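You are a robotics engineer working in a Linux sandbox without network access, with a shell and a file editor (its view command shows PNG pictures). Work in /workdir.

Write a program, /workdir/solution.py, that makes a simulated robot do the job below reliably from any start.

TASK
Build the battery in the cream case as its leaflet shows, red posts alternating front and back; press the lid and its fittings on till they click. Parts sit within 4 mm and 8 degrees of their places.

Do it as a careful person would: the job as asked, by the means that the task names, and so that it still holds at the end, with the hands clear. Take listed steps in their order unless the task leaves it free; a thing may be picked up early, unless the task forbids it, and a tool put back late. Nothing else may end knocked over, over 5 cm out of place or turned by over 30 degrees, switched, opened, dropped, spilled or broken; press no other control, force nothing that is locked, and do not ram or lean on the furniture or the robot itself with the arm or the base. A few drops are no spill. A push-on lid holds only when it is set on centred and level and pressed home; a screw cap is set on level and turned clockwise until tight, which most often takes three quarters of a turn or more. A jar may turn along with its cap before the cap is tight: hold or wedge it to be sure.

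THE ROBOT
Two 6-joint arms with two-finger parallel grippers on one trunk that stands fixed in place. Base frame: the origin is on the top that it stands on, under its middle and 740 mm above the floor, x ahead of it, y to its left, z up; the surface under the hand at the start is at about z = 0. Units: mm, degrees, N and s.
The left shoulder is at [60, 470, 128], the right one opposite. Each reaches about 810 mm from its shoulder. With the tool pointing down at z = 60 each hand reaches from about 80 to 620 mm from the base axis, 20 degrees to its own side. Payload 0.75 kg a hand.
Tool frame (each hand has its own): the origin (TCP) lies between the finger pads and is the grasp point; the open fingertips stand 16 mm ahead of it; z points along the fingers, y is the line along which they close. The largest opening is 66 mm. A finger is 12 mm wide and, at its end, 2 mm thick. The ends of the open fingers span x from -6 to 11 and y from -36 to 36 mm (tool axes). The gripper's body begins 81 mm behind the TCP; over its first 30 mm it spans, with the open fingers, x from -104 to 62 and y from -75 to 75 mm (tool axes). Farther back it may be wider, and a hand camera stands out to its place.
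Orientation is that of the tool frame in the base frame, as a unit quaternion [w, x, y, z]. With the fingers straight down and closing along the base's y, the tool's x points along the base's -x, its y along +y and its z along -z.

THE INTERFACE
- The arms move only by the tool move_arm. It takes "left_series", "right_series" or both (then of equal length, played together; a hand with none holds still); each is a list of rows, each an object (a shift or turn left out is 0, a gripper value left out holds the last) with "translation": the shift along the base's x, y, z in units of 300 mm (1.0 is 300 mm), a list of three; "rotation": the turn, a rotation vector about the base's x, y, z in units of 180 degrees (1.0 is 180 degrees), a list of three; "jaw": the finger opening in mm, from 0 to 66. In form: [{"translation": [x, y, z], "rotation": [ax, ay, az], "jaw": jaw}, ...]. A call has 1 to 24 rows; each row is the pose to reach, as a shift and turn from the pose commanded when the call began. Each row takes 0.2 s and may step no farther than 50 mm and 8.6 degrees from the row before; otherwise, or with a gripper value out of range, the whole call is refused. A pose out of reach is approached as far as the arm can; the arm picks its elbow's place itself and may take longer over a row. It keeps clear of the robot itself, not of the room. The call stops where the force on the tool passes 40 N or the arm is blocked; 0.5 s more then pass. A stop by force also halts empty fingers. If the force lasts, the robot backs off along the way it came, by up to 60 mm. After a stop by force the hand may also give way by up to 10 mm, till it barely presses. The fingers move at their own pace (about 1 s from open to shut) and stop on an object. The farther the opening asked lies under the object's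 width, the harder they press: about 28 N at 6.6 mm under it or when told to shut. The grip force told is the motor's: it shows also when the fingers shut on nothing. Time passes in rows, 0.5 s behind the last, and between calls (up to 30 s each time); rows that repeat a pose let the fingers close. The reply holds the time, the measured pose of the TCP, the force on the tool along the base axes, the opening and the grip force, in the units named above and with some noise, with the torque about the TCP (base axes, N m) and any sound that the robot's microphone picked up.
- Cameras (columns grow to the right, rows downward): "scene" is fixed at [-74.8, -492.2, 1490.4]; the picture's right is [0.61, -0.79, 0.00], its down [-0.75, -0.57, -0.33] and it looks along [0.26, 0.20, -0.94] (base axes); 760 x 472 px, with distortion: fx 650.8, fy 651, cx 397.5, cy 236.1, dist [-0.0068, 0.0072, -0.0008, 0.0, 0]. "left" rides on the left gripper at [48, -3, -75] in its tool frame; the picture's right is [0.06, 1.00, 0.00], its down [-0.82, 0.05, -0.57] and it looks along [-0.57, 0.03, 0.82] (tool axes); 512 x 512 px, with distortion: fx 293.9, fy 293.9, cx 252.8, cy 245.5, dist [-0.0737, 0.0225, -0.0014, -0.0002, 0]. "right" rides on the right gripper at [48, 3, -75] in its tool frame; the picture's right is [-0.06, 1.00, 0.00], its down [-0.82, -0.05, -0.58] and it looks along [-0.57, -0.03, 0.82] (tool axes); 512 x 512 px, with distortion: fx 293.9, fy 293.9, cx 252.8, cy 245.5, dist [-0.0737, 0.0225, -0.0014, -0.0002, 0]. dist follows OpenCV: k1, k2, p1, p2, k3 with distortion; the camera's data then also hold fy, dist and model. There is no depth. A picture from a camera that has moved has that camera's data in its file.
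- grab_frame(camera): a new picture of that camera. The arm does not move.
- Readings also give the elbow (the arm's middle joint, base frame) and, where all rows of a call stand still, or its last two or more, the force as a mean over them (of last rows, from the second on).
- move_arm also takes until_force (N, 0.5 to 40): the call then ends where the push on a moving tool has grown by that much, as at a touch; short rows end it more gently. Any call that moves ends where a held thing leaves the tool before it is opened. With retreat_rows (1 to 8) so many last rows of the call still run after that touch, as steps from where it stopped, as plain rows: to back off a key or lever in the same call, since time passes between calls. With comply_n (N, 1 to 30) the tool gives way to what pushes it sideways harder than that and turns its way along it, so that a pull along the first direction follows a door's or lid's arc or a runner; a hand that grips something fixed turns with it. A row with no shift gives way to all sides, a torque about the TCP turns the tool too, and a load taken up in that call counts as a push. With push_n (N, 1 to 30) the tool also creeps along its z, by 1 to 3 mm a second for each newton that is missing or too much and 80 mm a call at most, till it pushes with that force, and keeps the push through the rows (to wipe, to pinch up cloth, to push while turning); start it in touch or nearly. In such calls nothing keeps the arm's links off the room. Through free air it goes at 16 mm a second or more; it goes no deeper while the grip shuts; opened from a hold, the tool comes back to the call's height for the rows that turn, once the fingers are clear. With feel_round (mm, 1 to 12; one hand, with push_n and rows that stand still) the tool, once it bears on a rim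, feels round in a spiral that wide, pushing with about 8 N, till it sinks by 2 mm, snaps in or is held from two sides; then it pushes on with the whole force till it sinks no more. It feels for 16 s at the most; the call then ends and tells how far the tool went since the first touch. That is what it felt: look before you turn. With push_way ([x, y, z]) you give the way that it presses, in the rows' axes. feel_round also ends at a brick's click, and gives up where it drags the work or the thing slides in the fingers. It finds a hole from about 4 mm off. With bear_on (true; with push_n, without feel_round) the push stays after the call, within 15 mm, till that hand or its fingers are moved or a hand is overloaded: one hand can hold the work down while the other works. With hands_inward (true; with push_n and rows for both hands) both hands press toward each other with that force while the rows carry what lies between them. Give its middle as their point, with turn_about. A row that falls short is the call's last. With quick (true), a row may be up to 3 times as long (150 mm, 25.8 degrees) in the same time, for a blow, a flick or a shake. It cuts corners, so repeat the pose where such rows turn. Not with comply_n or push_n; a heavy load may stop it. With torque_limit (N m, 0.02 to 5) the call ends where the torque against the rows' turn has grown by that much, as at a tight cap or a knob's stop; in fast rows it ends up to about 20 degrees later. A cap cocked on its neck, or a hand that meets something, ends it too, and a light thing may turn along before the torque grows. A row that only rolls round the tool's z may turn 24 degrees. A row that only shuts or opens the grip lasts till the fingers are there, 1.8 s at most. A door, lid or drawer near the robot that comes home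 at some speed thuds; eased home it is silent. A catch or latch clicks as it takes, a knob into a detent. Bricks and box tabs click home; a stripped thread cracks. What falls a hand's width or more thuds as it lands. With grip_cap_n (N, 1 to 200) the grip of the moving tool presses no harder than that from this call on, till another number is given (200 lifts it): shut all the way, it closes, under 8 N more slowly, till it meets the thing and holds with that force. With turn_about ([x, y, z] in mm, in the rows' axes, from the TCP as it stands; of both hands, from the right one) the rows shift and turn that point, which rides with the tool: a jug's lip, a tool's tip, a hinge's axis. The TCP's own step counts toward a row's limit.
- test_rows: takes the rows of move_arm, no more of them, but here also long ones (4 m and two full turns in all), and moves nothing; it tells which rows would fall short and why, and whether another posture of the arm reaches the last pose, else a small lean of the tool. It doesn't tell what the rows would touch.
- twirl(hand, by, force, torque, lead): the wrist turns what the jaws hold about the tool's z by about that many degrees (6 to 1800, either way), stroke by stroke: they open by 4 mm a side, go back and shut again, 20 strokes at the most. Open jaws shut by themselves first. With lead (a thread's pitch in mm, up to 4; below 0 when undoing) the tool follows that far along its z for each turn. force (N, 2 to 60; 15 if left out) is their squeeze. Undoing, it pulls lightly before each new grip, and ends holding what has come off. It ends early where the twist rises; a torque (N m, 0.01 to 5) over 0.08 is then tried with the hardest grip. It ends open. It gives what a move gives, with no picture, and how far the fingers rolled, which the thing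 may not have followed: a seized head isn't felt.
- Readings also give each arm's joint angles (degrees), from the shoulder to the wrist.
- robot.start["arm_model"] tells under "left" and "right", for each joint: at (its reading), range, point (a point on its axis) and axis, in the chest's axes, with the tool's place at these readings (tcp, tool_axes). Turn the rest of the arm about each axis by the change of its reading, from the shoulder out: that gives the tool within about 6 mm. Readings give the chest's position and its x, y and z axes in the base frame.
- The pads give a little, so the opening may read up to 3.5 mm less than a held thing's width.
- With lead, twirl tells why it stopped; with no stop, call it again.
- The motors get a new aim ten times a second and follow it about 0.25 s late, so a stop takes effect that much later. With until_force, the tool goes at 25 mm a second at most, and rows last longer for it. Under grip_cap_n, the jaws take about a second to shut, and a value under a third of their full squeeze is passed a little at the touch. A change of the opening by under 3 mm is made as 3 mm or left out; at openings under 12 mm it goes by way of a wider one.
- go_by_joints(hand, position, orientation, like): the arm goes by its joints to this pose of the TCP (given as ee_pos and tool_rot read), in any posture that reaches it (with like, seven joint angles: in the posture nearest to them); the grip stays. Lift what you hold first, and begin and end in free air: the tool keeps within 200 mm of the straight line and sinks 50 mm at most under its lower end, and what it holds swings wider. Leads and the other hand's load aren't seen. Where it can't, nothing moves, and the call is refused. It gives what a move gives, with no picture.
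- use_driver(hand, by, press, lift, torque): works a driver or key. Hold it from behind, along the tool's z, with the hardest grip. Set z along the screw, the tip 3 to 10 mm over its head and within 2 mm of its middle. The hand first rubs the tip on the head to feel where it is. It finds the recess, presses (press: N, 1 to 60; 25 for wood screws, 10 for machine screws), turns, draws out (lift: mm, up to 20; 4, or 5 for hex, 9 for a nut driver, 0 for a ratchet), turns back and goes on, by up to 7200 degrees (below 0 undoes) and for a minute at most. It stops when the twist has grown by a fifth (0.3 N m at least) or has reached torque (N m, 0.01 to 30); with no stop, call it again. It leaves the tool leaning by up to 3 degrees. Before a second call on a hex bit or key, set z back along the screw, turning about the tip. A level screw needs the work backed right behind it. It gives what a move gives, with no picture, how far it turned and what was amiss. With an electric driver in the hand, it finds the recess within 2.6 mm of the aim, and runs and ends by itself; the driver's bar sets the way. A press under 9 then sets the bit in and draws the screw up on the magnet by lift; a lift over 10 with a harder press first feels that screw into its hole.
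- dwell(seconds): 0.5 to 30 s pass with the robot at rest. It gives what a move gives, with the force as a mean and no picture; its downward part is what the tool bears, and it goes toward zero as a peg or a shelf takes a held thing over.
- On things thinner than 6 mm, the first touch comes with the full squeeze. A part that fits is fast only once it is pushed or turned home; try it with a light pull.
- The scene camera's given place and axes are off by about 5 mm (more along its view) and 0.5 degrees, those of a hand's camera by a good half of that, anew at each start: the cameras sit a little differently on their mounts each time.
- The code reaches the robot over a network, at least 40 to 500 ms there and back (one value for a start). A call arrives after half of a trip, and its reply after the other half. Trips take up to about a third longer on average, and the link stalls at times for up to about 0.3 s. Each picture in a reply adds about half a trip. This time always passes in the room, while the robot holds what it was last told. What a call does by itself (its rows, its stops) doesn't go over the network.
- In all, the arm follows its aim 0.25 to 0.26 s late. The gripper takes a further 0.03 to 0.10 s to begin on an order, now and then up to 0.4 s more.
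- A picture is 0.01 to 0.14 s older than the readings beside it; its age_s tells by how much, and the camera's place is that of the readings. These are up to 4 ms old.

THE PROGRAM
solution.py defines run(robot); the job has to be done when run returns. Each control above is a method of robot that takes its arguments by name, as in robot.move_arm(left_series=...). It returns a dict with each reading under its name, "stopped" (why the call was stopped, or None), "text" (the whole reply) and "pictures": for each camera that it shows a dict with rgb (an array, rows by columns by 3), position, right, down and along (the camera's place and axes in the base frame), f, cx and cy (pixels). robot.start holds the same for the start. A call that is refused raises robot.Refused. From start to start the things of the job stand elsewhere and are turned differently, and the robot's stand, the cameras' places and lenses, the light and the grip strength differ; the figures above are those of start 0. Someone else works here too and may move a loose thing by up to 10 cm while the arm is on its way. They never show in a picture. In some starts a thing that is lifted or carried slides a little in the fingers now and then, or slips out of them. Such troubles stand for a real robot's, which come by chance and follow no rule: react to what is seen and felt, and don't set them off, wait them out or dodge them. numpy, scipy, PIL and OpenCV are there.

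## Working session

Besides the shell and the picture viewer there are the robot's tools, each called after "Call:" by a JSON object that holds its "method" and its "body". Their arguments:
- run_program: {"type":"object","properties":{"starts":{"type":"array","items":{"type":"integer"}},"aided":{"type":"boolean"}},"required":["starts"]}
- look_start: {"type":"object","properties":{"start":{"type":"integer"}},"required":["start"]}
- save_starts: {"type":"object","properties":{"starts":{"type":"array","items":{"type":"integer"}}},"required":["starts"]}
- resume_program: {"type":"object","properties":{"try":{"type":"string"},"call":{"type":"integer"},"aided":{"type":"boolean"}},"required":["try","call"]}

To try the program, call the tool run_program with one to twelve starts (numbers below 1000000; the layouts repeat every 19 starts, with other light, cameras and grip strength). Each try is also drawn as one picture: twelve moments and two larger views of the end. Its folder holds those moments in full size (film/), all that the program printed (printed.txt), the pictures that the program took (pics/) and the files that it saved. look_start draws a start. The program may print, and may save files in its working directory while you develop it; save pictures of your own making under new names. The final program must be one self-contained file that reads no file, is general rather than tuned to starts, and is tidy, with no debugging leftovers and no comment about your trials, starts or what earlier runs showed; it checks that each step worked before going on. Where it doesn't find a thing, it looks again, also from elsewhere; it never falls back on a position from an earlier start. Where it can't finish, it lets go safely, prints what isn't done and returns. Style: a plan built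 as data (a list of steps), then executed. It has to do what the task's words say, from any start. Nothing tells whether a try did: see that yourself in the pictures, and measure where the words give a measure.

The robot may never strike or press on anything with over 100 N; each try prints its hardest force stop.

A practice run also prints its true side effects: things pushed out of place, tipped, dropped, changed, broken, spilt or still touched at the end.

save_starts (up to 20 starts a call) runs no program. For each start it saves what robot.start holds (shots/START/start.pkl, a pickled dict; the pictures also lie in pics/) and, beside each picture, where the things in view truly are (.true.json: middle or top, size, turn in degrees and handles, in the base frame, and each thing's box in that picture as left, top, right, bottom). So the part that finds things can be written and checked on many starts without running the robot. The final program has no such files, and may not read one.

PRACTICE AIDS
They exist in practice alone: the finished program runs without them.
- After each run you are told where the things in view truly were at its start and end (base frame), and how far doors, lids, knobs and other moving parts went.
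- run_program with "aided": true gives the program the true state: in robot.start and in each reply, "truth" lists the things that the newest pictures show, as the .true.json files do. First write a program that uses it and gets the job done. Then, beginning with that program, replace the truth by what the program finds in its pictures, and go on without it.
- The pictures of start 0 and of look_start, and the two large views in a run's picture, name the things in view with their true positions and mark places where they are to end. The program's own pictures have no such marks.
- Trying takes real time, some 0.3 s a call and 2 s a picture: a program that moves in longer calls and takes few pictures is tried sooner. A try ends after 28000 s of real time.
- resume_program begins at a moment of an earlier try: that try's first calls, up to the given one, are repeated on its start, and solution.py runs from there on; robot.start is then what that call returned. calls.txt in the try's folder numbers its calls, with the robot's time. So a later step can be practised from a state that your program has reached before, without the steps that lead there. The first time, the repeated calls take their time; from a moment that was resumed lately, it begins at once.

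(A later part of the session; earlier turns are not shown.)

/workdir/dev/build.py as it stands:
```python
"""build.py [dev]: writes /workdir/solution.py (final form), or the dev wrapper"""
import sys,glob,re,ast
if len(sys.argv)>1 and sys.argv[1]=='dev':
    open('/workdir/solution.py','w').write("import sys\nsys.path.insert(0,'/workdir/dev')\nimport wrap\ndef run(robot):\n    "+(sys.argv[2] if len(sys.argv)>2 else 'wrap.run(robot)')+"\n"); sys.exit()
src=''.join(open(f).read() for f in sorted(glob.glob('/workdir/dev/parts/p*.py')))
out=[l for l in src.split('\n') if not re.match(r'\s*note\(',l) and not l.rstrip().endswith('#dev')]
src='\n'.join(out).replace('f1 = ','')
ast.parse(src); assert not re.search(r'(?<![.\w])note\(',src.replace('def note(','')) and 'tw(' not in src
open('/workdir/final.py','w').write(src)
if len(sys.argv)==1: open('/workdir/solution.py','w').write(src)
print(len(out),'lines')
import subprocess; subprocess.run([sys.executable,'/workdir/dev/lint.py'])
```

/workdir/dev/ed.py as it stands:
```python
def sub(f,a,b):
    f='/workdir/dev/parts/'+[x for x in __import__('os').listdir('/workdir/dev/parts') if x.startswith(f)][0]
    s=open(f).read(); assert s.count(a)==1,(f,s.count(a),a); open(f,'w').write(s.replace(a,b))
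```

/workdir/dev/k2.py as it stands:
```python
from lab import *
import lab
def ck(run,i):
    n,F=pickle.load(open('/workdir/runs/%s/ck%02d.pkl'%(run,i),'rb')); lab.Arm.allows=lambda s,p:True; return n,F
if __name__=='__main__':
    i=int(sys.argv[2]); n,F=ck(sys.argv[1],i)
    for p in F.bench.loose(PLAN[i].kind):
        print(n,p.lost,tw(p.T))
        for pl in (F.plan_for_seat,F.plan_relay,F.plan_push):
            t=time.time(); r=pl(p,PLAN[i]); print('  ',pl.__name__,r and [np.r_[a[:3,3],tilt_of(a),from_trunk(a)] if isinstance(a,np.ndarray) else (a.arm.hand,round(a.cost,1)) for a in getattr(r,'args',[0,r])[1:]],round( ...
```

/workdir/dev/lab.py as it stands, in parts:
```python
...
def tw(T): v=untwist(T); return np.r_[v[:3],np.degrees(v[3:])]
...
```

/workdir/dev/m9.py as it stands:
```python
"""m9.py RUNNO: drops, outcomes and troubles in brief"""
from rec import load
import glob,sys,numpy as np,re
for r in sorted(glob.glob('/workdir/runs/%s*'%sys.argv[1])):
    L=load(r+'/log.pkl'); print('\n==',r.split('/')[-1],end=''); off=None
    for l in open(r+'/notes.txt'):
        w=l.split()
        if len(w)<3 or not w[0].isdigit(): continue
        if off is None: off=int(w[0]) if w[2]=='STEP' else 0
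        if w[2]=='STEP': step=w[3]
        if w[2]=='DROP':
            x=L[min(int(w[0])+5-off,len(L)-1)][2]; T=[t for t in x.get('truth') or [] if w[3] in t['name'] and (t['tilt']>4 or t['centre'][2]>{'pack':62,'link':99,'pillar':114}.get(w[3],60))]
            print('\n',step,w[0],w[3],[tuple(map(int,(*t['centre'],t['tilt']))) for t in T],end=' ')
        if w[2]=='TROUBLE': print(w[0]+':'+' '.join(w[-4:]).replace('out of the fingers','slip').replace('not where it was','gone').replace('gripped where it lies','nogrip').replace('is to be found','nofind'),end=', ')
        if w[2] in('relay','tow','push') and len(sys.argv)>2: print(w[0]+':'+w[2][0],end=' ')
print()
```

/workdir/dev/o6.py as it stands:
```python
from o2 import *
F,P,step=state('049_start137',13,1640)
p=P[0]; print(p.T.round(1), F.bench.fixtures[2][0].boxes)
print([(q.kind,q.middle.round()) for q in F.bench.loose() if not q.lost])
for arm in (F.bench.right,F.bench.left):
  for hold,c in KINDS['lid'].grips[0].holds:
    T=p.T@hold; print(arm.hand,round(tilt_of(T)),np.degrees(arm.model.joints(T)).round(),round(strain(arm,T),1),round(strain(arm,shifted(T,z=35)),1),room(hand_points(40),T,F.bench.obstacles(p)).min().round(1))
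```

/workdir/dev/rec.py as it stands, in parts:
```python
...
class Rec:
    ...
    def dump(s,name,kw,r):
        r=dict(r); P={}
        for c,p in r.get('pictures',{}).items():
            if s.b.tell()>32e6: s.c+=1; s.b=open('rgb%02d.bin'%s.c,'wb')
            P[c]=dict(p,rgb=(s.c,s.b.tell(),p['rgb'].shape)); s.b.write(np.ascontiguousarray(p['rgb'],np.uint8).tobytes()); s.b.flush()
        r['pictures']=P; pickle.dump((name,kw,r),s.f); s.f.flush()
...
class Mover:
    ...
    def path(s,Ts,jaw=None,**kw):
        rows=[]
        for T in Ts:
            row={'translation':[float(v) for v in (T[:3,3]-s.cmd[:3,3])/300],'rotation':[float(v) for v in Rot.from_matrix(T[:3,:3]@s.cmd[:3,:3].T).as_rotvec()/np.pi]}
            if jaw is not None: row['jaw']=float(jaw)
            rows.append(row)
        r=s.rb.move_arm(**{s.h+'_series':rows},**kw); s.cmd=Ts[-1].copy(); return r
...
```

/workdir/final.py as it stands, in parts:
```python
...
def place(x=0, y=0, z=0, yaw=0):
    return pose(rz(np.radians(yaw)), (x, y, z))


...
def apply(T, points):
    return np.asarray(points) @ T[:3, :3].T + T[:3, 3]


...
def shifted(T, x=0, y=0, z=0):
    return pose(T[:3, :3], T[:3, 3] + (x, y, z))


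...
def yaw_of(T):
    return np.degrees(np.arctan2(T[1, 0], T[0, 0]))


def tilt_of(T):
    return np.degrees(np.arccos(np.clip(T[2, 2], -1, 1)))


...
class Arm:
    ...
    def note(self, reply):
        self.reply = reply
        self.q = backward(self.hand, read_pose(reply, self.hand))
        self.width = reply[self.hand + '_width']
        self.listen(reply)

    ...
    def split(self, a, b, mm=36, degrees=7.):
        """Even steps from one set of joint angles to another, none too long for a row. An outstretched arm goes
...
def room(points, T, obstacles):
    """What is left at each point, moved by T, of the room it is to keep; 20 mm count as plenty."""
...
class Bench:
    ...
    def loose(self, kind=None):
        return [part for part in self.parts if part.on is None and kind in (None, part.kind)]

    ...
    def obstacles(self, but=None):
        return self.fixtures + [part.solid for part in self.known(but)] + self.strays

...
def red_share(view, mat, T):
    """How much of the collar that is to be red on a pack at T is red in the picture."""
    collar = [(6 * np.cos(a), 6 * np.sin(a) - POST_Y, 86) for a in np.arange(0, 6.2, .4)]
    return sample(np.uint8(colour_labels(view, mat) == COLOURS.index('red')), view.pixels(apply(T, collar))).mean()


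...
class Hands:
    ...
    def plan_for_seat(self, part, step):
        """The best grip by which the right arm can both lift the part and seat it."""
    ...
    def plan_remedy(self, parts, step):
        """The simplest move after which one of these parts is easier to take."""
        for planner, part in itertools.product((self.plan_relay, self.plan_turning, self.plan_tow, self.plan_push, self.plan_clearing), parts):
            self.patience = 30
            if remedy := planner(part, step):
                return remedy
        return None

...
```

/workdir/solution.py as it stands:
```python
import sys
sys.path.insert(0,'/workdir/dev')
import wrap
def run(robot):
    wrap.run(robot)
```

```bash
cd /workdir/dev; python3 - <<'E'
from ed import sub
sub('p9',"""            if part.kind == 'pack':
                fit.score = red_share(view, self.mats[arm.hand], part.T)
            note('  inspect %.2f %d' % (fit.score, fit.count), tw(inv(part.T) @ fit.T))
            if found and fit.score > .42:
                break
""","""            reds.append(red_share(view, self.mats[arm.hand], part.T))
            note('  inspect %.2f %d %.2f' % (fit.score, fit.count, reds[-1]), tw(inv(part.T) @ fit.T))
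            if part.kind == 'pack':
                fit.score = np.median(reds)
            elif found and fit.score > .42:
                break
""")
sub('p9',"bench, kind, views, found = self.bench, KINDS[part.kind], [], False","bench, kind, views, reds, found = self.bench, KINDS[part.kind], [], [], False")
sub('p9',"A pack is judged by its red post.","A pack is judged by its red post, from three sides.")
sub('p9',"(.26 if not doubt else .6 if part.kind == 'link' else .36)","({'pack': .26, 'link': .6}.get(part.kind, .36) if doubt else .26)")
sub('p7',"""        drawn by a corner of the fingertips in its leading hole; other parts are pushed from behind.\"\"\"""","""        drawn by a corner of the fingertips in its leading hole; other parts are pushed from behind, the lid at its ridge.\"\"\"""")
sub('p7',"max(3, (z - 9) * part.on_face)","max(3, (z - 9) * part.on_face, 30 * (part.kind == 'lid'))")
E
cat >> o6.py <<'E'
t=time.time(); r=F.plan_remedy(P,step); print(r and r.func.__name__,[ (a[:3,3].round(),tilt_of(a).round()) for a in r.args if isinstance(a,np.ndarray)],time.time()-t)
E
python3 o6.py | tail -1; cat wrap.py; grep -n "STEP 13" ../runs/049_start137/notes.txt
```

```text
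push [(array([ 520., -102.,   46.]), np.float64(158.0)), (array([ 485., -100.,   46.]), np.float64(158.0))] 1.2323789596557617
"""dev wrapper: records, checkpoints"""
import lab,pickle,time,traceback,os,numpy as np
from lab import Rec,note,tw
def instrument():
    S={}
    import signal
    def boom(*a): raise Exception('cpu guard')
    try: signal.signal(signal.SIGPROF,boom); signal.setitimer(signal.ITIMER_PROF,1200)
    except Exception as e: note('no timer',e)
    look=lab.Arm.look; vf=open('views.pkl','wb')
    def look2(self,margin=4):
        v=look(self,margin); F=S.get('F')
        parts=[(p.kind,p.T,p.lost,p.on is not None,p is F.held) for p in F.bench.parts] if F else []
        if F and F.held: parts=[(k,F.plan.arm.tool@F.in_hand if h else T,l,o,h) for k,T,l,o,h in parts]
        pickle.dump((Rec.now.n,self.hand,v.T,self.model.eye,self.width,margin,parts),vf); vf.flush(); return v
    lab.Arm.look=look2
    init=lab.Fitter.__init__
    def init2(self,b): init(self,b); S['F']=self
    lab.Fitter.__init__=init2
    co=lab.Fitter.carry_out
    def co2(self,step,*a,**k):
        i=lab.PLAN.index(step); S['F']=self
        pickle.dump((Rec.now.n,self),open('ck%02d.pkl'%i,'wb'))
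        note('STEP',i,step.name,'cpu %.0f'%time.process_time()); return co(self,step,*a,**k)
    lab.Fitter.carry_out=co2
    return S
def run(robot):
    rb=Rec(robot); S=instrument()
    try: lab.run(rb)
    except Exception: note(traceback.format_exc()); print(traceback.format_exc()[-600:])
    note('END cpu %.0f'%time.process_time())
    if 'F' in S: pickle.dump((rb.n,S['F']),open('ckend.pkl','wb'))
    robot.grab_frame(camera='scene')
def resume(robot,run,i,last=99):
    rb=Rec(robot); S=instrument(); n,F=pickle.load(open('/workdir/runs/%s/ck%02d.pkl'%(run,i),'rb')); rb.n=n; S['F']=F
    F.bench.left.robot=F.bench.right.robot=rb
    F.bench.__dict__.setdefault("strays",[])
    try:
        for step in lab.PLAN[i:last+1]: F.carry_out(step)
    except Exception: note(traceback.format_exc()); print(traceback.format_exc()[-600:])
    note('END cpu %.0f'%time.process_time()); pickle.dump((rb.n,F),open('ckend.pkl','wb')); robot.grab_frame(camera='scene')
def drops(robot,kinds=('link','pillar','eye','strip','red cap','black cap','lid')):
    """lets go of each kind once, on purpose, to practise the recovery"""
    todo=list(kinds); rng=np.random.default_rng(int(abs(robot.start['right_ee_pos'][0])*10))
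    rise=lab.Hands.rise; pick=lab.Hands.pick; S={'on':False}
    def pick2(self,part,plan):
        S['on']=part.kind in todo and lab.tilt_of(part.T)<10 and len(part.tried)==0
        try: return pick(self,part,plan)
        finally: S['on']=False
    def rise2(self,arm,straight=35):
        if S['on'] and self.held:
            S['on']=False; todo.remove(self.held.kind); h=rng.uniform(45,130); note('DROP',self.held.kind,round(h))
            up=lab.shifted(arm.tool,z=35); arm.follow(arm.straight(arm.tool,up,15)+arm.straight(up,self.raised(arm,up,up[2,3]+h-35)))
            w=arm.width; arm.follow(arm.straight(arm.tool,self.raised(arm,lab.shifted(arm.tool,*rng.uniform(-25,25,2)),arm.tool[2,3]+70),20),66); arm.jaws(0); self.check_held()
        return rise(self,arm,straight)
    co=lab.Fitter.carry_out
    def co2(self,step):
        try: return co(self,step)
        except lab.Trouble as e:
            note('TROUBLE GAVE UP',step.name,e)
            if step.kind in ('pack','lid'): raise
            if self.held: self.put_back()
            P=self.bench.loose(step.kind); self.bench.parts.remove(max(P,key=lambda p:(p.lost,len(p.tried))))
    lab.Hands.pick=pick2; lab.Hands.rise=rise2; lab.Fitter.carry_out=co2; Rec.calls=3000; Rec.wall=6000
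    run(robot)
def probe(robot,run,i,fn):
    rb=Rec(robot); S=instrument(); n,F=pickle.load(open('/workdir/runs/%s/ck%02d.pkl'%(run,i),'rb')); rb.n=n; S['F']=F
    F.bench.left.robot=F.bench.right.robot=rb
    try: fn(F)
    except Exception: note(traceback.format_exc()); print(traceback.format_exc()[-600:])
    note('END'); robot.grab_frame(camera='scene')
def over(robot,steps,last=99,start=None):
    """lets go of the part of each of these steps once, over the case"""
    todo=list(steps); rng=np.random.default_rng(int(abs(robot.start['right_ee_pos'][0])*10)+len(steps)); bring=lab.Fitter.bring; travel=lab.Hands.travel; S={'on':False}
    def bring2(self,arm,step,again):
        S['on']=lab.PLAN.index(step) in todo; S['i']=lab.PLAN.index(step)
        try: return bring(self,arm,step,again)
        finally: S['on']=False
    def travel2(self,arm,T,jaw=None):
        if not S['on'] or not self.bench.is_by_case(T[:3,3],5): return travel(self,arm,T,jaw)
        S['on']=False; todo.remove(S['i']); follow=arm.follow
        def follow2(path,jaw=None,free=True):
            del arm.follow
            k=rng.choice([i for i,q in enumerate(path) if self.bench.is_by_case(arm.model.tool(q)[:3,3],12)]); j=max(k-1,0); note('DROP',self.held.kind,k,len(path))
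            if j: follow(path[:j])
            follow(path[j:k+1],min(arm.width+12,66)); arm.send([arm.aim]*2); arm.jaws(0); return False
        arm.follow=follow2
        return travel(self,arm,T,jaw)
    co=lab.Fitter.carry_out
    def co2(self,step):
        if lab.PLAN.index(step)>last: raise lab.Trouble('enough')
        return co(self,step)
    lab.Fitter.bring=bring2; lab.Hands.travel=travel2; lab.Fitter.carry_out=co2; Rec.calls=2200; Rec.wall=5000
    resume(robot,*start) if start else run(robot)
def both(robot,steps,kinds):
    global run
    real=run; run=lambda robot:None
    over(robot,steps); run=real; drops(robot,kinds)
964:1450 2113 STEP 13 lid cpu 338
```

```bash
cd /workdir/dev; python3 build.py dev "wrap.resume(robot,'049_start137',13,14)"; sed -n '1448,1453p' ../runs/049_start137/calls.txt | cut -c1-100; tail -2 ../runs/049_start137/calls.txt | cut -c1-100; tail -1 ../runs/049_start137/notes.txt
```

```text
1448 2111.7 s move_arm
1449 2113.4 s move_arm
1450 2113.6 s grab_frame
1451 2148.6 s move_arm
1452 2149.8 s move_arm
1453 2151.3 s move_arm
1648 2443.9 s move_arm
1649 2444.0 s grab_frame
1648 2444 END cpu 484
```

Call:
{"method": "resume_program", "body": {"try": "049_start137", "call": 1450, "aided": true}}

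```text
start 137: the program ran to its end; ended at 2225 s after 90 calls; force stops 0; side effects: none; picture: runs/050_start137/film.png
truly, at the start (base frame, mm): empty battery case middle [241.0, -109.0, 46.0], turned 93.0 degrees; plate pack middle [240.0, 232.0, 52.0], turned -95.0 degrees; plate pack middle [180.0, 176.0, 56.0], turned 114.0 degrees; plate pack middle [464.0, 109.0, 52.0], turned -5.0 degrees; plate pack middle [509.0, 209.0, 52.0], turned 59.0 degrees; plate pack middle [154.0, 29.0, 52.0], turned -44.0 degrees; plate pack middle [371.0, 60.0, 60.0], turned -90.0 degrees; cell link middle [125.0, -64.0, 5.0], turned 79.0 degrees; cell link middle [87.0, -160.0, 5.0], turned 63.0 degrees; cell link middle [393.0, -543.0, 5.0], turned 119.0 degrees; cell link middle [333.0, -497.0, 5.0], turned -27.0 degrees; cell link middle [64.0, -345.0, 5.0], turned 42.0 degrees; terminal pillar middle [185.0, -369.0, 20.0], turned -127.0 degrees; terminal pillar middle [116.0, -360.0, 20.0], turned 177.0 degrees; blue battery lid middle [393.0, -108.0, 20.0], turned -63.0 degrees; yellow vent strip middle [318.0, -258.0, 10.0], turned 175.0 degrees
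truly, at the end (base frame, mm): empty battery case middle [241.0, -104.0, 46.0], turned 91.0 degrees; plate pack middle [241.0, -34.0, 57.0], turned -89.0 degrees; plate pack middle [191.0, 67.0, 37.0], turned 151.0 degrees; plate pack middle [242.0, -146.0, 57.0], turned -89.0 degrees; terminal pillar middle [263.0, -34.0, 113.0], turned 106.0 degrees; terminal pillar middle [263.0, -174.0, 113.0], turned 26.0 degrees; blue battery lid middle [241.0, -104.0, 108.0], turned 91.0 degrees; yellow vent strip middle [318.0, -258.0, 10.0], turned 175.0 degrees; yellow vent strip middle [402.0, -349.0, 10.0], turned 52.0 degrees; green charge eye middle [267.0, -90.0, 127.0], turned -171.0 degrees; red post cap middle [228.0, -266.0, 12.0], turned 179.0 degrees; black post cap middle [162.0, -164.0, 12.0], turned -80.0 degrees; refilled battery middle [298.0, 480.0, 58.0], turned -90.0 degrees; red terminal boot middle [343.0, 350.0, 15.0], turned -90.0 degrees; brass thumb nut middle [284.0, 350.0, 6.0], turned -90.0 degrees; terminal spacer middle [230.0, 350.0, 5.0], turned -90.0 degrees
```

```bash
cd /workdir/dev; cat > o7.py <<'E'
from o2 import *
import glob
runs={}
for d in sorted(glob.glob('/workdir/runs/04[0-9]_*')):
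    r=d.split('/')[-1]
    if int(r[:3]) in (40,42,45,48,49) and os.path.exists(d+'/ck18.pkl'): runs[int(r.split('start')[1])%19]=r
seed=int(sys.argv[1]); rng=np.random.default_rng(seed); t0=time.time(); n=0; stats={}
if seed==0: print(sorted(runs))
while time.time()-t0<float(sys.argv[2]):
    lay=rng.choice(sorted(runs)); i=int(rng.integers(19)); _,F=ck(runs[lay],i); step=PLAN[i]; B=F.bench
    B.__dict__.setdefault('strays',[])
    for a in (B.left,B.right): a.__dict__.setdefault('wall',-575)
    B.right.wall=apply(B.fixtures[1][1], [(-100, 0, 0), (60, 0, 0)])[:, 1].max()
    P=[p for p in B.loose(step.kind) if not p.lost and tilt_of(p.T)<10]
    if not P: continue
    p=P[rng.integers(len(P))]; k=KINDS[p.kind]; body=np.c_[k.points,np.full(len(k.points),3)]
    for _ in range(50):
        r=rng.uniform(40,100); a=rng.uniform(0,6.28)
        T=place(p.T[0,3]+r*np.cos(a),p.T[1,3]+r*np.sin(a),0,yaw_of(p.T)+rng.uniform(-30,30))
        if room(body,shifted(T,z=3.5),B.obstacles(p)).min()>0 and apply(T,k.points)[:,0].min()>-10: break
    else: continue
    p.T=T; p.tried=[]; t=time.time()
    r=F.plan_for_seat(p,step); how='direct' if r else None
    if not r:
        r=F.plan_remedy([p],step); how=r.func.__name__ if r else 'NONE'
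    stats[how]=stats.get(how,0)+1
    if how=='NONE' or time.time()-t>25:
        print(runs[lay],i,p.kind,tw(T)[[0,1,5]].round(),how,round(time.time()-t),flush=True); pickle.dump((F,p,i),open('/tmp/f%d_%d.pkl'%(seed,n),'wb')); n+=1
print(stats)
E
(OMP_NUM_THREADS=1 python3 o7.py 0 500 > /tmp/o7a.txt 2>&1 &) ; OMP_NUM_THREADS=1 python3 o7.py 1 500 > /tmp/o7b.txt 2>&1; sleep 20; cat /tmp/o7a.txt /tmp/o7b.txt
```

```text
[0, 1, 2, 3, 4, 5, 6, 7, 8, 9, 10, 11, 12, 13, 14, 15, 16, 17, 18]
048_start127 14 eye [ 106. -612.  -22.] NONE 57
048_start127 14 eye [ 113. -615.  -29.] NONE 78
042_start59 17 red cap [208. -91.   3.] NONE 84
{'direct': 220, 'relay': 116, 'push': 6, 'NONE': 3}
048_start127 14 eye [ 150. -635.  -11.] NONE 95
{'direct': 288, 'relay': 157, 'push': 9, 'NONE': 1}
```

```bash
cd /workdir/dev; grep -n "Refused" parts/*.py; python3 - <<'E'
from ed import sub
sub('p6_',"""        self.tape, self.spots, self.strays = np.inf, np.zeros((0, 3)), []
""","""        self.tape, self.spots, self.strays = np.inf, np.zeros((0, 3)), []
""")
sub('p7',"""    def load_of(self, arm):
""","""    @property
    def faults(self):
        return Trouble, self.bench.right.robot.Refused, np.linalg.LinAlgError

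    def load_of(self, arm):
""")
sub('p9',"except (Trouble, arm.robot.Refused):","except self.faults:")
sub('p9',"""            except (Trouble, self.bench.right.robot.Refused) as error:
                troubles""","""            except self.faults as error:
                troubles""")
sub('p9',"except (Trouble, self.bench.right.robot.Refused) as error:","except self.faults as error:")
sub('p9',"except (Trouble, robot.Refused) as error:","except fitter.faults as error:")
E
python3 build.py keep; cp -r parts parts_v50; python3 build.py dev; rm -rf ../runs/04[89]*/pics
```

```text
parts/p3_arm.py:89:        except self.robot.Refused:
parts/p9_job.py:231:        except (Trouble, arm.robot.Refused):
parts/p9_job.py:265:            except (Trouble, self.bench.right.robot.Refused) as error:
parts/p9_job.py:274:            except (Trouble, self.bench.right.robot.Refused) as error:
parts/p9_job.py:287:    except (Trouble, robot.Refused) as error:
unused local plan_tow step
2382 lines
```

Call:
{"method": "run_program", "body": {"starts": [124,126,128,131,132,133,135,136,138,156], "aided": true}}

```text
start 124: the program ran to its end; ended at 1109 s after 824 calls; force stops 0; side effects: none; picture: runs/051_start124/film.png
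truly, at the start (base frame, mm): empty battery case middle [273.0, -110.0, 46.0], turned -90.0 degrees; plate pack middle [164.0, 249.0, 52.0], turned -96.0 degrees; plate pack middle [113.0, 180.0, 52.0], turned -159.0 degrees; plate pack middle [118.0, -257.0, 52.0], turned 111.0 degrees; plate pack middle [423.0, 256.0, 52.0], turned 107.0 degrees; plate pack middle [168.0, -53.0, 52.0], turned -93.0 degrees; plate pack middle [520.0, 169.0, 52.0], turned -108.0 degrees; cell link middle [213.0, -239.0, 5.0], turned -17.0 degrees; cell link middle [336.0, -401.0, 5.0], turned -152.0 degrees; cell link middle [475.0, -392.0, 5.0], turned 168.0 degrees; cell link middle [251.0, -301.0, 5.0], turned -158.0 degrees; cell link middle [351.0, -136.0, 5.0], turned -151.0 degrees; terminal pillar middle [403.0, -383.0, 20.0], turned 82.0 degrees; terminal pillar middle [155.0, -194.0, 20.0], turned -65.0 degrees; blue battery lid middle [439.0, -96.0, 20.0], turned -92.0 degrees; yellow vent strip middle [431.0, -289.0, 10.0], turned 87.0 degrees
truly, at the end (base frame, mm): empty battery case middle [273.0, -109.0, 46.0], turned -90.0 degrees; plate pack middle [273.0, -67.0, 57.0], turned 90.0 degrees; plate pack middle [274.0, -39.0, 57.0], turned -90.0 degrees; plate pack middle [274.0, -179.0, 57.0], turned 90.0 degrees; plate pack middle [273.0, -95.0, 57.0], turned -90.0 degrees; plate pack middle [273.0, -123.0, 57.0], turned 90.0 degrees; blue battery lid middle [273.0, -109.0, 108.0], turned -90.0 degrees; yellow vent strip middle [282.0, -151.0, 129.0], turned -90.0 degrees; yellow vent strip middle [283.0, -67.0, 129.0], turned 90.0 degrees; green charge eye middle [247.0, -123.0, 128.0], turned -89.0 degrees; red post cap middle [252.0, -39.0, 127.0],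 turned -23.0 degrees; black post cap middle [251.0, -179.0, 127.0], turned 142.0 degrees; refilled battery middle [298.0, 480.0, 58.0], turned -90.0 degrees; red terminal boot middle [343.0, 350.0, 15.0], turned -90.0 degrees; brass thumb nut middle [284.0, 350.0, 6.0], turned -90.0 degrees; terminal spacer middle [230.0, 350.0, 5.0], turned -90.0 degrees
The battery is built.

start 126: the program ran to its end; ended at 1237 s after 1051 calls; force stops 0; side effects: none; picture: runs/051_start126/film.png
truly, at the start (base frame, mm): empty battery case middle [263.0, -86.0, 46.0], turned -87.0 degrees; plate pack middle [130.0, 113.0, 52.0], turned -44.0 degrees; plate pack middle [265.0, 122.0, 60.0], turned -90.0 degrees; plate pack middle [146.0, 230.0, 52.0], turned -101.0 degrees; plate pack middle [482.0, 209.0, 52.0], turned -17.0 degrees; plate pack middle [472.0, 97.0, 52.0], turned 159.0 degrees; plate pack middle [139.0, -34.0, 52.0], turned -8.0 degrees; cell link middle [111.0, -217.0, 5.0], turned -113.0 degrees; cell link middle [243.0, -244.0, 5.0], turned -122.0 degrees; cell link middle [388.0, -340.0, 5.0], turned -61.0 degrees; cell link middle [349.0, -220.0, 5.0], turned -174.0 degrees; cell link middle [251.0, -382.0, 5.0], turned -113.0 degrees; terminal pillar middle [162.0, -241.0, 20.0], turned -125.0 degrees; terminal pillar middle [469.0, -376.0, 20.0], turned 151.0 degrees; blue battery lid middle [444.0, -205.0, 20.0], turned 83.0 degrees; yellow vent strip middle [117.0, -329.0, 10.0], turned 11.0 degrees
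truly, at the end (base frame, mm): empty battery case middle [264.0, -86.0, 46.0], turned -87.0 degrees; plate pack middle [263.0, -72.0, 57.0], turned -87.0 degrees; plate pack middle [266.0, -129.0, 57.0], turned -87.0 degrees; plate pack middle [265.0, -99.0, 57.0], turned 93.0 degrees; plate pack middle [269.0, -156.0, 57.0], turned 93.0 degrees; plate pack middle [262.0, -44.0, 57.0], turned 94.0 degrees; plate pack middle [259.0, -17.0, 57.0], turned -87.0 degrees; cell link middle [286.0, -85.0, 98.0], turned 94.0 degrees; terminal pillar middle [238.0, -17.0, 113.0], turned 26.0 degrees; blue battery lid middle [264.0, -86.0, 108.0], turned -87.0 degrees; yellow vent strip middle [275.0, -128.0, 129.0], turned -87.0 degrees; yellow vent strip middle [270.0, -44.0, 129.0], turned -86.0 degrees; green charge eye middle [239.0, -102.0, 127.0], turned 46.0 degrees; red post cap middle [238.0, -18.0, 127.0], turned -158.0 degrees; black post cap middle [246.0, -157.0, 127.0], turned -73.0 degrees; refilled battery middle [298.0, 480.0, 58.0], turned -90.0 degrees
The battery is built.

start 128: the program ran to its end; ended at 1246 s after 946 calls; force stops 0; side effects: none; picture: runs/051_start128/film.png
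truly, at the start (base frame, mm): empty battery case middle [257.0, -99.0, 46.0], turned -93.0 degrees; plate pack middle [282.0, 201.0, 60.0], turned -88.0 degrees; plate pack middle [172.0, 82.0, 52.0], turned 95.0 degrees; plate pack middle [101.0, -72.0, 52.0], turned 121.0 degrees; plate pack middle [159.0, 272.0, 52.0], turned 175.0 degrees; plate pack middle [124.0, 172.0, 52.0], turned 166.0 degrees; plate pack middle [434.0, 11.0, 52.0], turned -86.0 degrees; cell link middle [363.0, -438.0, 5.0], turned -72.0 degrees; cell link middle [439.0, -251.0, 5.0], turned -56.0 degrees; cell link middle [248.0, -454.0, 5.0], turned -48.0 degrees; cell link middle [455.0, -393.0, 5.0], turned -134.0 degrees; cell link middle [370.0, -286.0, 5.0], turned -88.0 degrees; terminal pillar middle [352.0, -104.0, 20.0], turned -125.0 degrees; terminal pillar middle [221.0, -393.0, 20.0], turned -169.0 degrees; blue battery lid middle [433.0, -110.0, 20.0], turned -90.0 degrees; yellow vent strip middle [106.0, -174.0, 10.0], turned 163.0 degrees
truly, at the end (base frame, mm): empty battery case middle [258.0, -98.0, 46.0], turned -93.0 degrees; plate pack middle [258.0, -111.0, 57.0], turned 87.0 degrees; plate pack middle [258.0, -84.0, 57.0], turned -93.0 degrees; plate pack middle [261.0, -27.0, 57.0], turned -93.0 degrees; plate pack middle [255.0, -168.0, 57.0], turned 87.0 degrees; plate pack middle [260.0, -56.0, 57.0], turned 87.0 degrees; plate pack middle [255.0, -140.0, 57.0], turned -93.0 degrees; cell link middle [283.0, -43.0, 98.0], turned 87.0 degrees; cell link middle [238.0, -68.0, 98.0], turned 87.0 degrees; cell link middle [235.0, -124.0, 98.0], turned 86.0 degrees; cell link middle [277.0, -155.0, 98.0], turned -93.0 degrees; cell link middle [280.0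, -98.0, 98.0], turned 87.0 degrees; terminal pillar middle [239.0, -26.0, 113.0], turned 39.0 degrees; blue battery lid middle [258.0, -98.0, 108.0], turned -93.0 degrees; yellow vent strip middle [265.0, -140.0, 129.0], turned -93.0 degrees; yellow vent strip middle [269.0, -56.0, 129.0], turned -93.0 degrees
The battery is built.

start 131: the program ran to its end; ended at 1775 s after 1202 calls; force stops 0; side effects: nb pack4 is still touched; picture: runs/051_start131/film.png
truly, at the start (base frame, mm): empty battery case middle [309.0, -229.0, 46.0], turned -93.0 degrees; plate pack middle [132.0, 204.0, 52.0], turned 81.0 degrees; plate pack middle [137.0, -291.0, 52.0], turned 91.0 degrees; plate pack middle [61.0, -131.0, 52.0], turned 87.0 degrees; plate pack middle [413.0, 167.0, 52.0], turned 108.0 degrees; plate pack middle [489.0, 19.0, 52.0], turned 4.0 degrees; plate pack middle [445.0, -77.0, 52.0], turned 122.0 degrees; cell link middle [444.0, -385.0, 5.0], turned -25.0 degrees; cell link middle [345.0, -408.0, 5.0], turned -125.0 degrees; cell link middle [208.0, -337.0, 5.0], turned 73.0 degrees; cell link middle [216.0, -243.0, 5.0], turned -22.0 degrees; cell link middle [224.0, -103.0, 5.0], turned -28.0 degrees; terminal pillar middle [257.0, -376.0, 20.0], turned 158.0 degrees; terminal pillar middle [529.0, -462.0, 20.0], turned 57.0 degrees; blue battery lid middle [446.0, -213.0, 20.0], turned -90.0 degrees; yellow vent strip middle [368.0, -544.0, 10.0], turned 96.0 degrees
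truly, at the end (base frame, mm): empty battery case middle [308.0, -229.0, 46.0], turned -92.0 degrees; plate pack middle [309.0, -187.0, 57.0], turned 88.0 degrees; plate pack middle [306.0, -271.0, 57.0], turned -92.0 degrees; plate pack middle [310.0, -159.0, 57.0], turned -93.0 degrees; plate pack middle [306.0, -243.0, 57.0], turned 87.0 degrees; plate pack middle [181.0, 394.0, 38.0], turned -34.0 degrees; plate pack middle [308.0, -214.0, 57.0], turned -93.0 degrees; cell link middle [444.0, -385.0, 5.0], turned -25.0 degrees; cell link middle [345.0, -408.0, 5.0], turned -125.0 degrees; cell link middle [208.0, -337.0, 5.0], turned 73.0 degrees; cell link middle [216.0, -243.0, 5.0], turned -22.0 degrees; cell link middle [224.0, -103.0, 5.0], turned -28.0 degrees; terminal pillar middle [257.0, -376.0, 20.0], turned 158.0 degrees; terminal pillar middle [529.0, -462.0, 20.0], turned 57.0 degrees; blue battery lid middle [446.0, -213.0, 20.0], turned -90.0 degrees; yellow vent strip middle [368.0, -544.0, 10.0], turned 96.0 degrees
_case)
    ~~~~~~~~~~~~~~~^^^^^^^^^^^^^^^^^^^^^^^^^^^^^^
  File "/workdir/dev/parts/p8_scout.py", line 197, in take_stock
    for find in self.find(floor, name, fallen)]
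                ~~~~~~~~~^^^^^^^^^^^^^^^^^^^^^
  File "/workdir/dev/parts/p8_scout.py", line 210, in find
    options = chart.candidates(kind, rests, free)
  File "/workdir/dev/parts/p6a_find.py", line 176, in candidates
    share, red = self.share(kind.colours) * free, self.share(('red',))
                 ~~~~~~~~~~~~~~~~~~~~~~~~~^~~~~~
ValueError: operands could not be broadcast together with shapes (19,140,140) (140,141)

start 132: the program ran to its end; ended at 1127 s after 919 calls; force stops 0; side effects: none; picture: runs/051_start132/film.png
truly, at the start (base frame, mm): empty battery case middle [312.0, -118.0, 46.0], turned -94.0 degrees; plate pack middle [124.0, -45.0, 52.0], turned 77.0 degrees; plate pack middle [349.0, 240.0, 52.0], turned -107.0 degrees; plate pack middle [146.0, 73.0, 52.0], turned -100.0 degrees; plate pack middle [451.0, 236.0, 52.0], turned 10.0 degrees; plate pack middle [167.0, 224.0, 52.0], turned 145.0 degrees; plate pack middle [469.0, 125.0, 52.0], turned -26.0 degrees; cell link middle [537.0, -396.0, 5.0], turned 32.0 degrees; cell link middle [42.0, -307.0, 5.0], turned -72.0 degrees; cell link middle [397.0, -416.0, 5.0], turned 22.0 degrees; cell link middle [309.0, -268.0, 5.0], turned 87.0 degrees; cell link middle [138.0, -116.0, 5.0], turned -46.0 degrees; terminal pillar middle [190.0, -265.0, 20.0], turned -156.0 degrees; terminal pillar middle [418.0, -347.0, 20.0], turned -179.0 degrees; blue battery lid middle [422.0, -92.0, 20.0], turned -89.0 degrees; yellow vent strip middle [419.0, -272.0, 10.0], turned 33.0 degrees
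truly, at the end (base frame, mm): empty battery case middle [313.0, -117.0, 46.0], turned -94.0 degrees; plate pack middle [317.0, -47.0, 57.0], turned -94.0 degrees; plate pack middle [311.0, -132.0, 57.0], turned 86.0 degrees; plate pack middle [313.0, -102.0, 57.0], turned -94.0 degrees; plate pack middle [308.0, -186.0, 57.0], turned 86.0 degrees; plate pack middle [311.0, -159.0, 57.0], turned -94.0 degrees; plate pack middle [315.0, -75.0, 57.0], turned 86.0 degrees; cell link middle [293.0, -87.0, 98.0], turned 86.0 degrees; cell link middle [289.0, -144.0, 98.0], turned -94.0 degrees; blue battery lid middle [313.0, -117.0, 108.0], turned -94.0 degrees; yellow vent strip middle [318.0, -160.0, 129.0], turned -94.0 degrees; yellow vent strip middle [325.0, -76.0, 129.0], turned -94.0 degrees; green charge eye middle [286.0, -129.0, 127.0], turned -146.0 degrees; red post cap middle [296.0, -46.0, 127.0], turned 70.0 degrees; black post cap middle [285.0, -185.0, 127.0], turned 128.0 degrees; refilled battery middle [298.0, 480.0, 58.0], turned -90.0 degrees
The battery is built.

start 133: the program ran to its end; ended at 1039 s after 857 calls; force stops 0; side effects: none; picture: runs/051_start133/film.png
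truly, at the start (base frame, mm): empty battery case middle [275.0, -175.0, 46.0], turned 134.0 degrees; plate pack middle [135.0, 11.0, 52.0], turned 6.0 degrees; plate pack middle [123.0, -147.0, 52.0], turned -129.0 degrees; plate pack middle [478.0, 116.0, 52.0], turned -80.0 degrees; plate pack middle [389.0, 160.0, 52.0], turned 165.0 degrees; plate pack middle [187.0, 138.0, 52.0], turned 1.0 degrees; plate pack middle [480.0, -10.0, 52.0], turned -16.0 degrees; cell link middle [95.0, -219.0, 5.0], turned 26.0 degrees; cell link middle [418.0, -360.0, 5.0], turned -117.0 degrees; cell link middle [312.0, -440.0, 5.0], turned 144.0 degrees; cell link middle [221.0, -627.0, 5.0], turned -164.0 degrees; cell link middle [321.0, -567.0, 5.0], turned -22.0 degrees; terminal pillar middle [529.0, -457.0, 20.0], turned 108.0 degrees; terminal pillar middle [239.0, -439.0, 20.0], turned 45.0 degrees; blue battery lid middle [436.0, -189.0, 20.0], turned -85.0 degrees; yellow vent strip middle [241.0, -344.0, 10.0], turned 80.0 degrees
truly, at the end (base frame, mm): empty battery case middle [277.0, -171.0, 46.0], turned 132.0 degrees; plate pack middle [287.0, -181.0, 57.0], turned 132.0 degrees; plate pack middle [324.0, -223.0, 57.0], turned 133.0 degrees; plate pack middle [231.0, -119.0, 57.0], turned -48.0 degrees; plate pack middle [269.0, -160.0, 57.0], turned -48.0 degrees; plate pack middle [306.0, -202.0, 57.0], turned -48.0 degrees; plate pack middle [249.0, -139.0, 57.0], turned 132.0 degrees; cell link middle [262.0, -184.0, 98.0], turned 132.0 degrees; cell link middle [299.0, -226.0, 98.0], turned 132.0 degrees; cell link middle [276.0, -134.0, 98.0], turned -48.0 degrees; cell link middle [225.0, -143.0, 98.0], turned 132.0 degrees; terminal pillar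 middle [247.0, -103.0, 113.0], turned -90.0 degrees; terminal pillar middle [341.0, -208.0, 113.0], turned -32.0 degrees; blue battery lid middle [277.0, -171.0, 108.0], turned 132.0 degrees; yellow vent strip middle [242.0, -146.0, 129.0], turned -48.0 degrees; yellow vent strip middle [299.0, -208.0, 129.0], turned 132.0 degrees
The battery is built.

start 135: the program ran to its end; ended at 1185 s after 1004 calls; force stops 0; side effects: none; picture: runs/051_start135/film.png
truly, at the start (base frame, mm): empty battery case middle [274.0, -79.0, 46.0], turned 137.0 degrees; plate pack middle [132.0, 77.0, 52.0], turned 140.0 degrees; plate pack middle [272.0, 255.0, 52.0], turned 140.0 degrees; plate pack middle [54.0, 158.0, 52.0], turned -177.0 degrees; plate pack middle [467.0, 61.0, 52.0], turned -29.0 degrees; plate pack middle [481.0, 201.0, 52.0], turned 144.0 degrees; plate pack middle [371.0, 60.0, 60.0], turned -90.0 degrees; cell link middle [372.0, -487.0, 5.0], turned -91.0 degrees; cell link middle [298.0, -352.0, 5.0], turned 45.0 degrees; cell link middle [466.0, -336.0, 5.0], turned 139.0 degrees; cell link middle [367.0, -302.0, 5.0], turned -3.0 degrees; cell link middle [169.0, -278.0, 5.0], turned -91.0 degrees; terminal pillar middle [253.0, -292.0, 20.0], turned -137.0 degrees; terminal pillar middle [369.0, -248.0, 20.0], turned 94.0 degrees; blue battery lid middle [445.0, -119.0, 20.0], turned -90.0 degrees; yellow vent strip middle [303.0, -226.0, 10.0], turned -172.0 degrees
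truly, at the end (base frame, mm): empty battery case middle [275.0, -76.0, 46.0], turned 136.0 degrees; plate pack middle [263.0, -67.0, 57.0], turned -44.0 degrees; plate pack middle [244.0, -47.0, 57.0], turned 137.0 degrees; plate pack middle [305.0, -105.0, 57.0], turned -44.0 degrees; plate pack middle [224.0, -28.0, 57.0], turned -43.0 degrees; plate pack middle [285.0, -87.0, 57.0], turned 136.0 degrees; cell link middle [259.0, -93.0, 98.0], turned -44.0 degrees; cell link middle [300.0, -130.0, 98.0], turned -44.0 degrees; terminal pillar middle [341.0, -109.0, 113.0], turned 61.0 degrees; blue battery lid middle [275.0, -76.0, 108.0], turned 136.0 degrees; yellow vent strip middle [299.0, -112.0, 129.0], turned 136.0 degrees; yellow vent strip middle [238.0, -54.0, 129.0], turned 136.0 degrees; green charge eye middle [282.0, -48.0, 127.0], turned 69.0 degrees; red post cap middle [340.0, -109.0, 127.0], turned -135.0 degrees; black post cap middle [239.0, -12.0, 127.0], turned 138.0 degrees; refilled battery middle [298.0, 480.0, 58.0], turned -90.0 degrees
The battery is built.

start 136: the program ran to its end; ended at 1808 s after 1745 calls; force stops 0; side effects: none; picture: runs/051_start136/film.png
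truly, at the start (base frame, mm): empty battery case middle [275.0, -93.0, 46.0], turned -93.0 degrees; plate pack middle [432.0, 69.0, 52.0], turned 17.0 degrees; plate pack middle [430.0, 235.0, 52.0], turned -12.0 degrees; plate pack middle [184.0, -23.0, 52.0], turned 164.0 degrees; plate pack middle [547.0, 139.0, 52.0], turned 82.0 degrees; plate pack middle [326.0, 130.0, 60.0], turned -89.0 degrees; plate pack middle [360.0, -49.0, 52.0], turned 179.0 degrees; cell link middle [64.0, -68.0, 5.0], turned -59.0 degrees; cell link middle [316.0, -238.0, 5.0], turned 172.0 degrees; cell link middle [130.0, -254.0, 5.0], turned -152.0 degrees; cell link middle [75.0, -341.0, 5.0], turned -97.0 degrees; cell link middle [352.0, -297.0, 5.0], turned -95.0 degrees; terminal pillar middle [358.0, -501.0, 20.0], turned 63.0 degrees; terminal pillar middle [251.0, -357.0, 20.0], turned 167.0 degrees; blue battery lid middle [433.0, -110.0, 20.0], turned -90.0 degrees; yellow vent strip middle [464.0, -412.0, 10.0], turned -28.0 degrees
truly, at the end (base frame, mm): empty battery case middle [276.0, -93.0, 46.0], turned -93.0 degrees; plate pack middle [271.0, -162.0, 57.0], turned 87.0 degrees; cell link middle [252.0, -119.0, 98.0], turned -93.0 degrees; blue battery lid middle [276.0, -93.0, 108.0], turned -93.0 degrees; yellow vent strip middle [287.0, -51.0, 129.0], turned 87.0 degrees; yellow vent strip middle [282.0, -135.0, 129.0], turned -93.0 degrees; green charge eye middle [249.0, -105.0, 127.0], turned 129.0 degrees; red post cap middle [257.0, -22.0, 127.0], turned -47.0 degrees; black post cap middle [250.0, -161.0, 127.0], turned 12.0 degrees; refilled battery middle [298.0, 480.0, 58.0], turned -90.0 degrees; red terminal boot middle [343.0, 350.0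, 15.0], turned -90.0 degrees; brass thumb nut middle [284.0, 350.0, 6.0], turned -90.0 degrees; terminal spacer middle [230.0, 350.0, 5.0], turned -90.0 degrees; black terminal boot middle [343.0, 294.0, 15.0], turned -90.0 degrees; brass thumb nut middle [284.0, 294.0, 6.0], turned -90.0 degrees; white vent filter middle [403.0, 322.0, 9.0], turned -90.0 degrees
The battery is built.

start 138: the program ran to its end; ended at 1201 s after 887 calls; force stops 0; side effects: none; picture: runs/051_start138/film.png
truly, at the start (base frame, mm): empty battery case middle [211.0, -153.0, 46.0], turned 172.0 degrees; plate pack middle [178.0, 197.0, 56.0], turned 92.0 degrees; plate pack middle [265.0, 122.0, 60.0], turned -90.0 degrees; plate pack middle [482.0, 125.0, 52.0], turned 150.0 degrees; plate pack middle [165.0, 119.0, 52.0], turned -152.0 degrees; plate pack middle [90.0, -47.0, 52.0], turned 4.0 degrees; plate pack middle [283.0, -24.0, 52.0], turned -159.0 degrees; cell link middle [418.0, -361.0, 5.0], turned 108.0 degrees; cell link middle [292.0, -323.0, 5.0], turned -134.0 degrees; cell link middle [121.0, -301.0, 5.0], turned 47.0 degrees; cell link middle [202.0, -302.0, 5.0], turned -174.0 degrees; cell link middle [180.0, -364.0, 5.0], turned 75.0 degrees; terminal pillar middle [362.0, -350.0, 20.0], turned 138.0 degrees; terminal pillar middle [415.0, -275.0, 20.0], turned 83.0 degrees; blue battery lid middle [382.0, -99.0, 20.0], turned -93.0 degrees; yellow vent strip middle [480.0, -258.0, 10.0], turned -89.0 degrees
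truly, at the end (base frame, mm): empty battery case middle [212.0, -150.0, 46.0], turned 172.0 degrees; plate pack middle [198.0, -147.0, 57.0], turned -8.0 degrees; plate pack middle [254.0, -155.0, 57.0], turned -8.0 degrees; plate pack middle [143.0, -140.0, 57.0], turned -8.0 degrees; plate pack middle [171.0, -144.0, 57.0], turned 173.0 degrees; plate pack middle [282.0, -159.0, 57.0], turned 172.0 degrees; plate pack middle [227.0, -151.0, 57.0], turned 172.0 degrees; cell link middle [244.0, -131.0, 98.0], turned -8.0 degrees; cell link middle [154.0, -163.0, 98.0], turned -8.0 degrees; cell link middle [265.0, -178.0, 98.0], turned 172.0 degrees; cell link middle [188.0, -123.0, 98.0], turned 172.0 degrees; terminal pillar middle [285.0, -137.0, 113.0], turned 9.0 degrees; blue battery lid middle [212.0, -150.0, 108.0], turned 172.0 degrees; yellow vent strip middle [169.0, -153.0, 129.0], turned 172.0 degrees; yellow vent strip middle [253.0, -165.0, 129.0], turned -8.0 degrees; green charge eye middle [202.0, -122.0, 127.0], turned -177.0 degrees
The battery is built.

start 156: the program ran to its end; ended at 1412 s after 964 calls; force stops 0; side effects: none; picture: runs/051_start156/film.png
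truly, at the start (base frame, mm): empty battery case middle [242.0, -108.0, 46.0], turned 93.0 degrees; plate pack middle [240.0, 232.0, 52.0], turned -95.0 degrees; plate pack middle [180.0, 176.0, 56.0], turned 114.0 degrees; plate pack middle [464.0, 109.0, 52.0], turned -5.0 degrees; plate pack middle [509.0, 209.0, 52.0], turned 59.0 degrees; plate pack middle [154.0, 29.0, 52.0], turned -44.0 degrees; plate pack middle [371.0, 60.0, 60.0], turned -90.0 degrees; cell link middle [125.0, -64.0, 5.0], turned 79.0 degrees; cell link middle [87.0, -160.0, 5.0], turned 63.0 degrees; cell link middle [393.0, -543.0, 5.0], turned 119.0 degrees; cell link middle [333.0, -497.0, 5.0], turned -27.0 degrees; cell link middle [64.0, -345.0, 5.0], turned 42.0 degrees; terminal pillar middle [185.0, -369.0, 20.0], turned -127.0 degrees; terminal pillar middle [116.0, -360.0, 20.0], turned 177.0 degrees; blue battery lid middle [393.0, -108.0, 20.0], turned -63.0 degrees; yellow vent strip middle [318.0, -257.0, 10.0], turned 175.0 degrees
truly, at the end (base frame, mm): empty battery case middle [243.0, -106.0, 46.0], turned 94.0 degrees; plate pack middle [243.0, -92.0, 57.0], turned -86.0 degrees; plate pack middle [240.0, -64.0, 57.0], turned 94.0 degrees; plate pack middle [239.0, -37.0, 57.0], turned -86.0 degrees; plate pack middle [245.0, -120.0, 57.0], turned 94.0 degrees; cell link middle [266.0, -133.0, 98.0], turned 94.0 degrees; blue battery lid middle [243.0, -106.0, 108.0], turned 94.0 degrees; yellow vent strip middle [237.0, -149.0, 129.0], turned 94.0 degrees; yellow vent strip middle [232.0, -65.0, 129.0], turned -86.0 degrees; green charge eye middle [268.0, -91.0, 127.0], turned 41.0 degrees; red post cap middle [270.0, -175.0, 127.0], turned -119.0 degrees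; black post cap middle [261.0, -35.0, 127.0], turned 73.0 degrees; refilled battery middle [298.0, 480.0, 58.0], turned -90.0 degrees; red terminal boot middle [343.0, 350.0, 15.0], turned -90.0 degrees; brass thumb nut middle [284.0, 350.0, 6.0], turned -90.0 degrees; terminal spacer middle [230.0, 350.0, 5.0], turned -90.0 degrees
The battery is built.
```

```bash
cd /workdir/dev; python3 m4.py 051 | cut -c1-170; python3 m9.py 051 | tail -20
```

```text
== 051_start124 48 cpu {'snap': 6} relays 4 push 0 sunk 20 lowered 19
== 051_start126 183 cpu {'snap': 6} relays 6 push 0 sunk 21 lowered 19
== 051_start128 94 cpu {'snap': 6} relays 5 push 1 sunk 24 lowered 19
    443  627 TROUBLE link from cell 1 to 2 the link is not where it was
== 051_start131 648 cpu {} relays 5 push 0 sunk 5 lowered 5
    133  183 TROUBLE pack in cell 1 the pack slipped out of the fingers
    274  373 TROUBLE pack in cell 2 the pack slipped out of the fingers
    438  608 TROUBLE pack in cell 6 something is in the way of the pack
    439  610 TROUBLE pack in cell 6 the pack slipped out of the fingers
    457  651 TROUBLE pack in cell 6 the pack is not where it was
    674  953 TROUBLE pack in cell 6 no pack is to be found
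    990 1420 TROUBLE pack in cell 6 no pack is to be found
   ValueError: operands could not be broadcast together with shapes (19,140,140) (140,141) 
   stop 132 in row 5 (right hand): the held thing left the tool; the commanded  [137, -284, 159] [68, -30, 0, 131, 0, 77, 159]
   stop 273 in row 7 (left hand): the held thing left the tool; the commanded p [482, 24, 157] [40, 38, 0, 52, 21, 67, -54]
   stop 438 in row 5 (left hand): the held thing left the tool; the commanded p [173, -38, 108] [75, 16, 0, 98, 13, 35, 153]
== 051_start132 71 cpu {'snap': 6} relays 5 push 0 sunk 21 lowered 21
    545  697 TROUBLE link from cell 2 to 3 the link is not where it was
== 051_start133 59 cpu {'snap': 6} relays 5 push 0 sunk 19 lowered 19
== 051_start135 66 cpu {'snap': 6} relays 5 push 0 sunk 22 lowered 21
    777  931 TROUBLE vent strip at the + end no free way for the right arm
    856 1019 TROUBLE vent strip at the - end no free way for the right arm
    881 1040 TROUBLE vent strip at the - end no free way for the right arm
== 051_start136 376 cpu {'snap': 6} relays 11 push 0 sunk 27 lowered 20
    288  377 TROUBLE pack in cell 2 the pack slipped out of the fingers
    833  733 TROUBLE pack in cell 6 no pack can be gripped where it lies
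   1008  902 TROUBLE pack in cell 6 the pack is not where it was
   1221 1180 TROUBLE link from cell 2 to 3 the link slipped out of the fingers
   1373 1355 TROUBLE pillar on cell 6 the pillar slipped out of the fingers
   stop 287 in row 7 (right hand): the held thing left the tool; the commanded  [144, -10, 224] [82, 17, 0, 69, -6, 87, 51]
   stop 1220 in row 7 (right hand): the held thing left the tool; the commanded  [66, -78, 143] [82, -2, 0, 111, 17, 55, 134]
   stop 1372 in row 8 (right hand): the held thing left the tool; the commanded  [360, -498, 169] [-7, -9, 0, 112, 2, 78, -69]
== 051_start138 54 cpu {'snap': 6} relays 5 push 0 sunk 21 lowered 19
== 051_start156 71 cpu {'snap': 6} relays 7 push 1 sunk 21 lowered 20

== 051_start124
== 051_start126
== 051_start128443:gone, 
== 051_start131133:slip, 274:slip, 438:way of the pack, 439:slip, 457:gone, 674:nofind, 990:nofind, 
== 051_start132545:gone, 
== 051_start133
== 051_start135777:for the right arm, 856:for the right arm, 881:for the right arm, 
== 051_start136288:slip, 833:nogrip, 1008:gone, 1221:slip, 1373:slip, 
== 051_start138
== 051_start156
```

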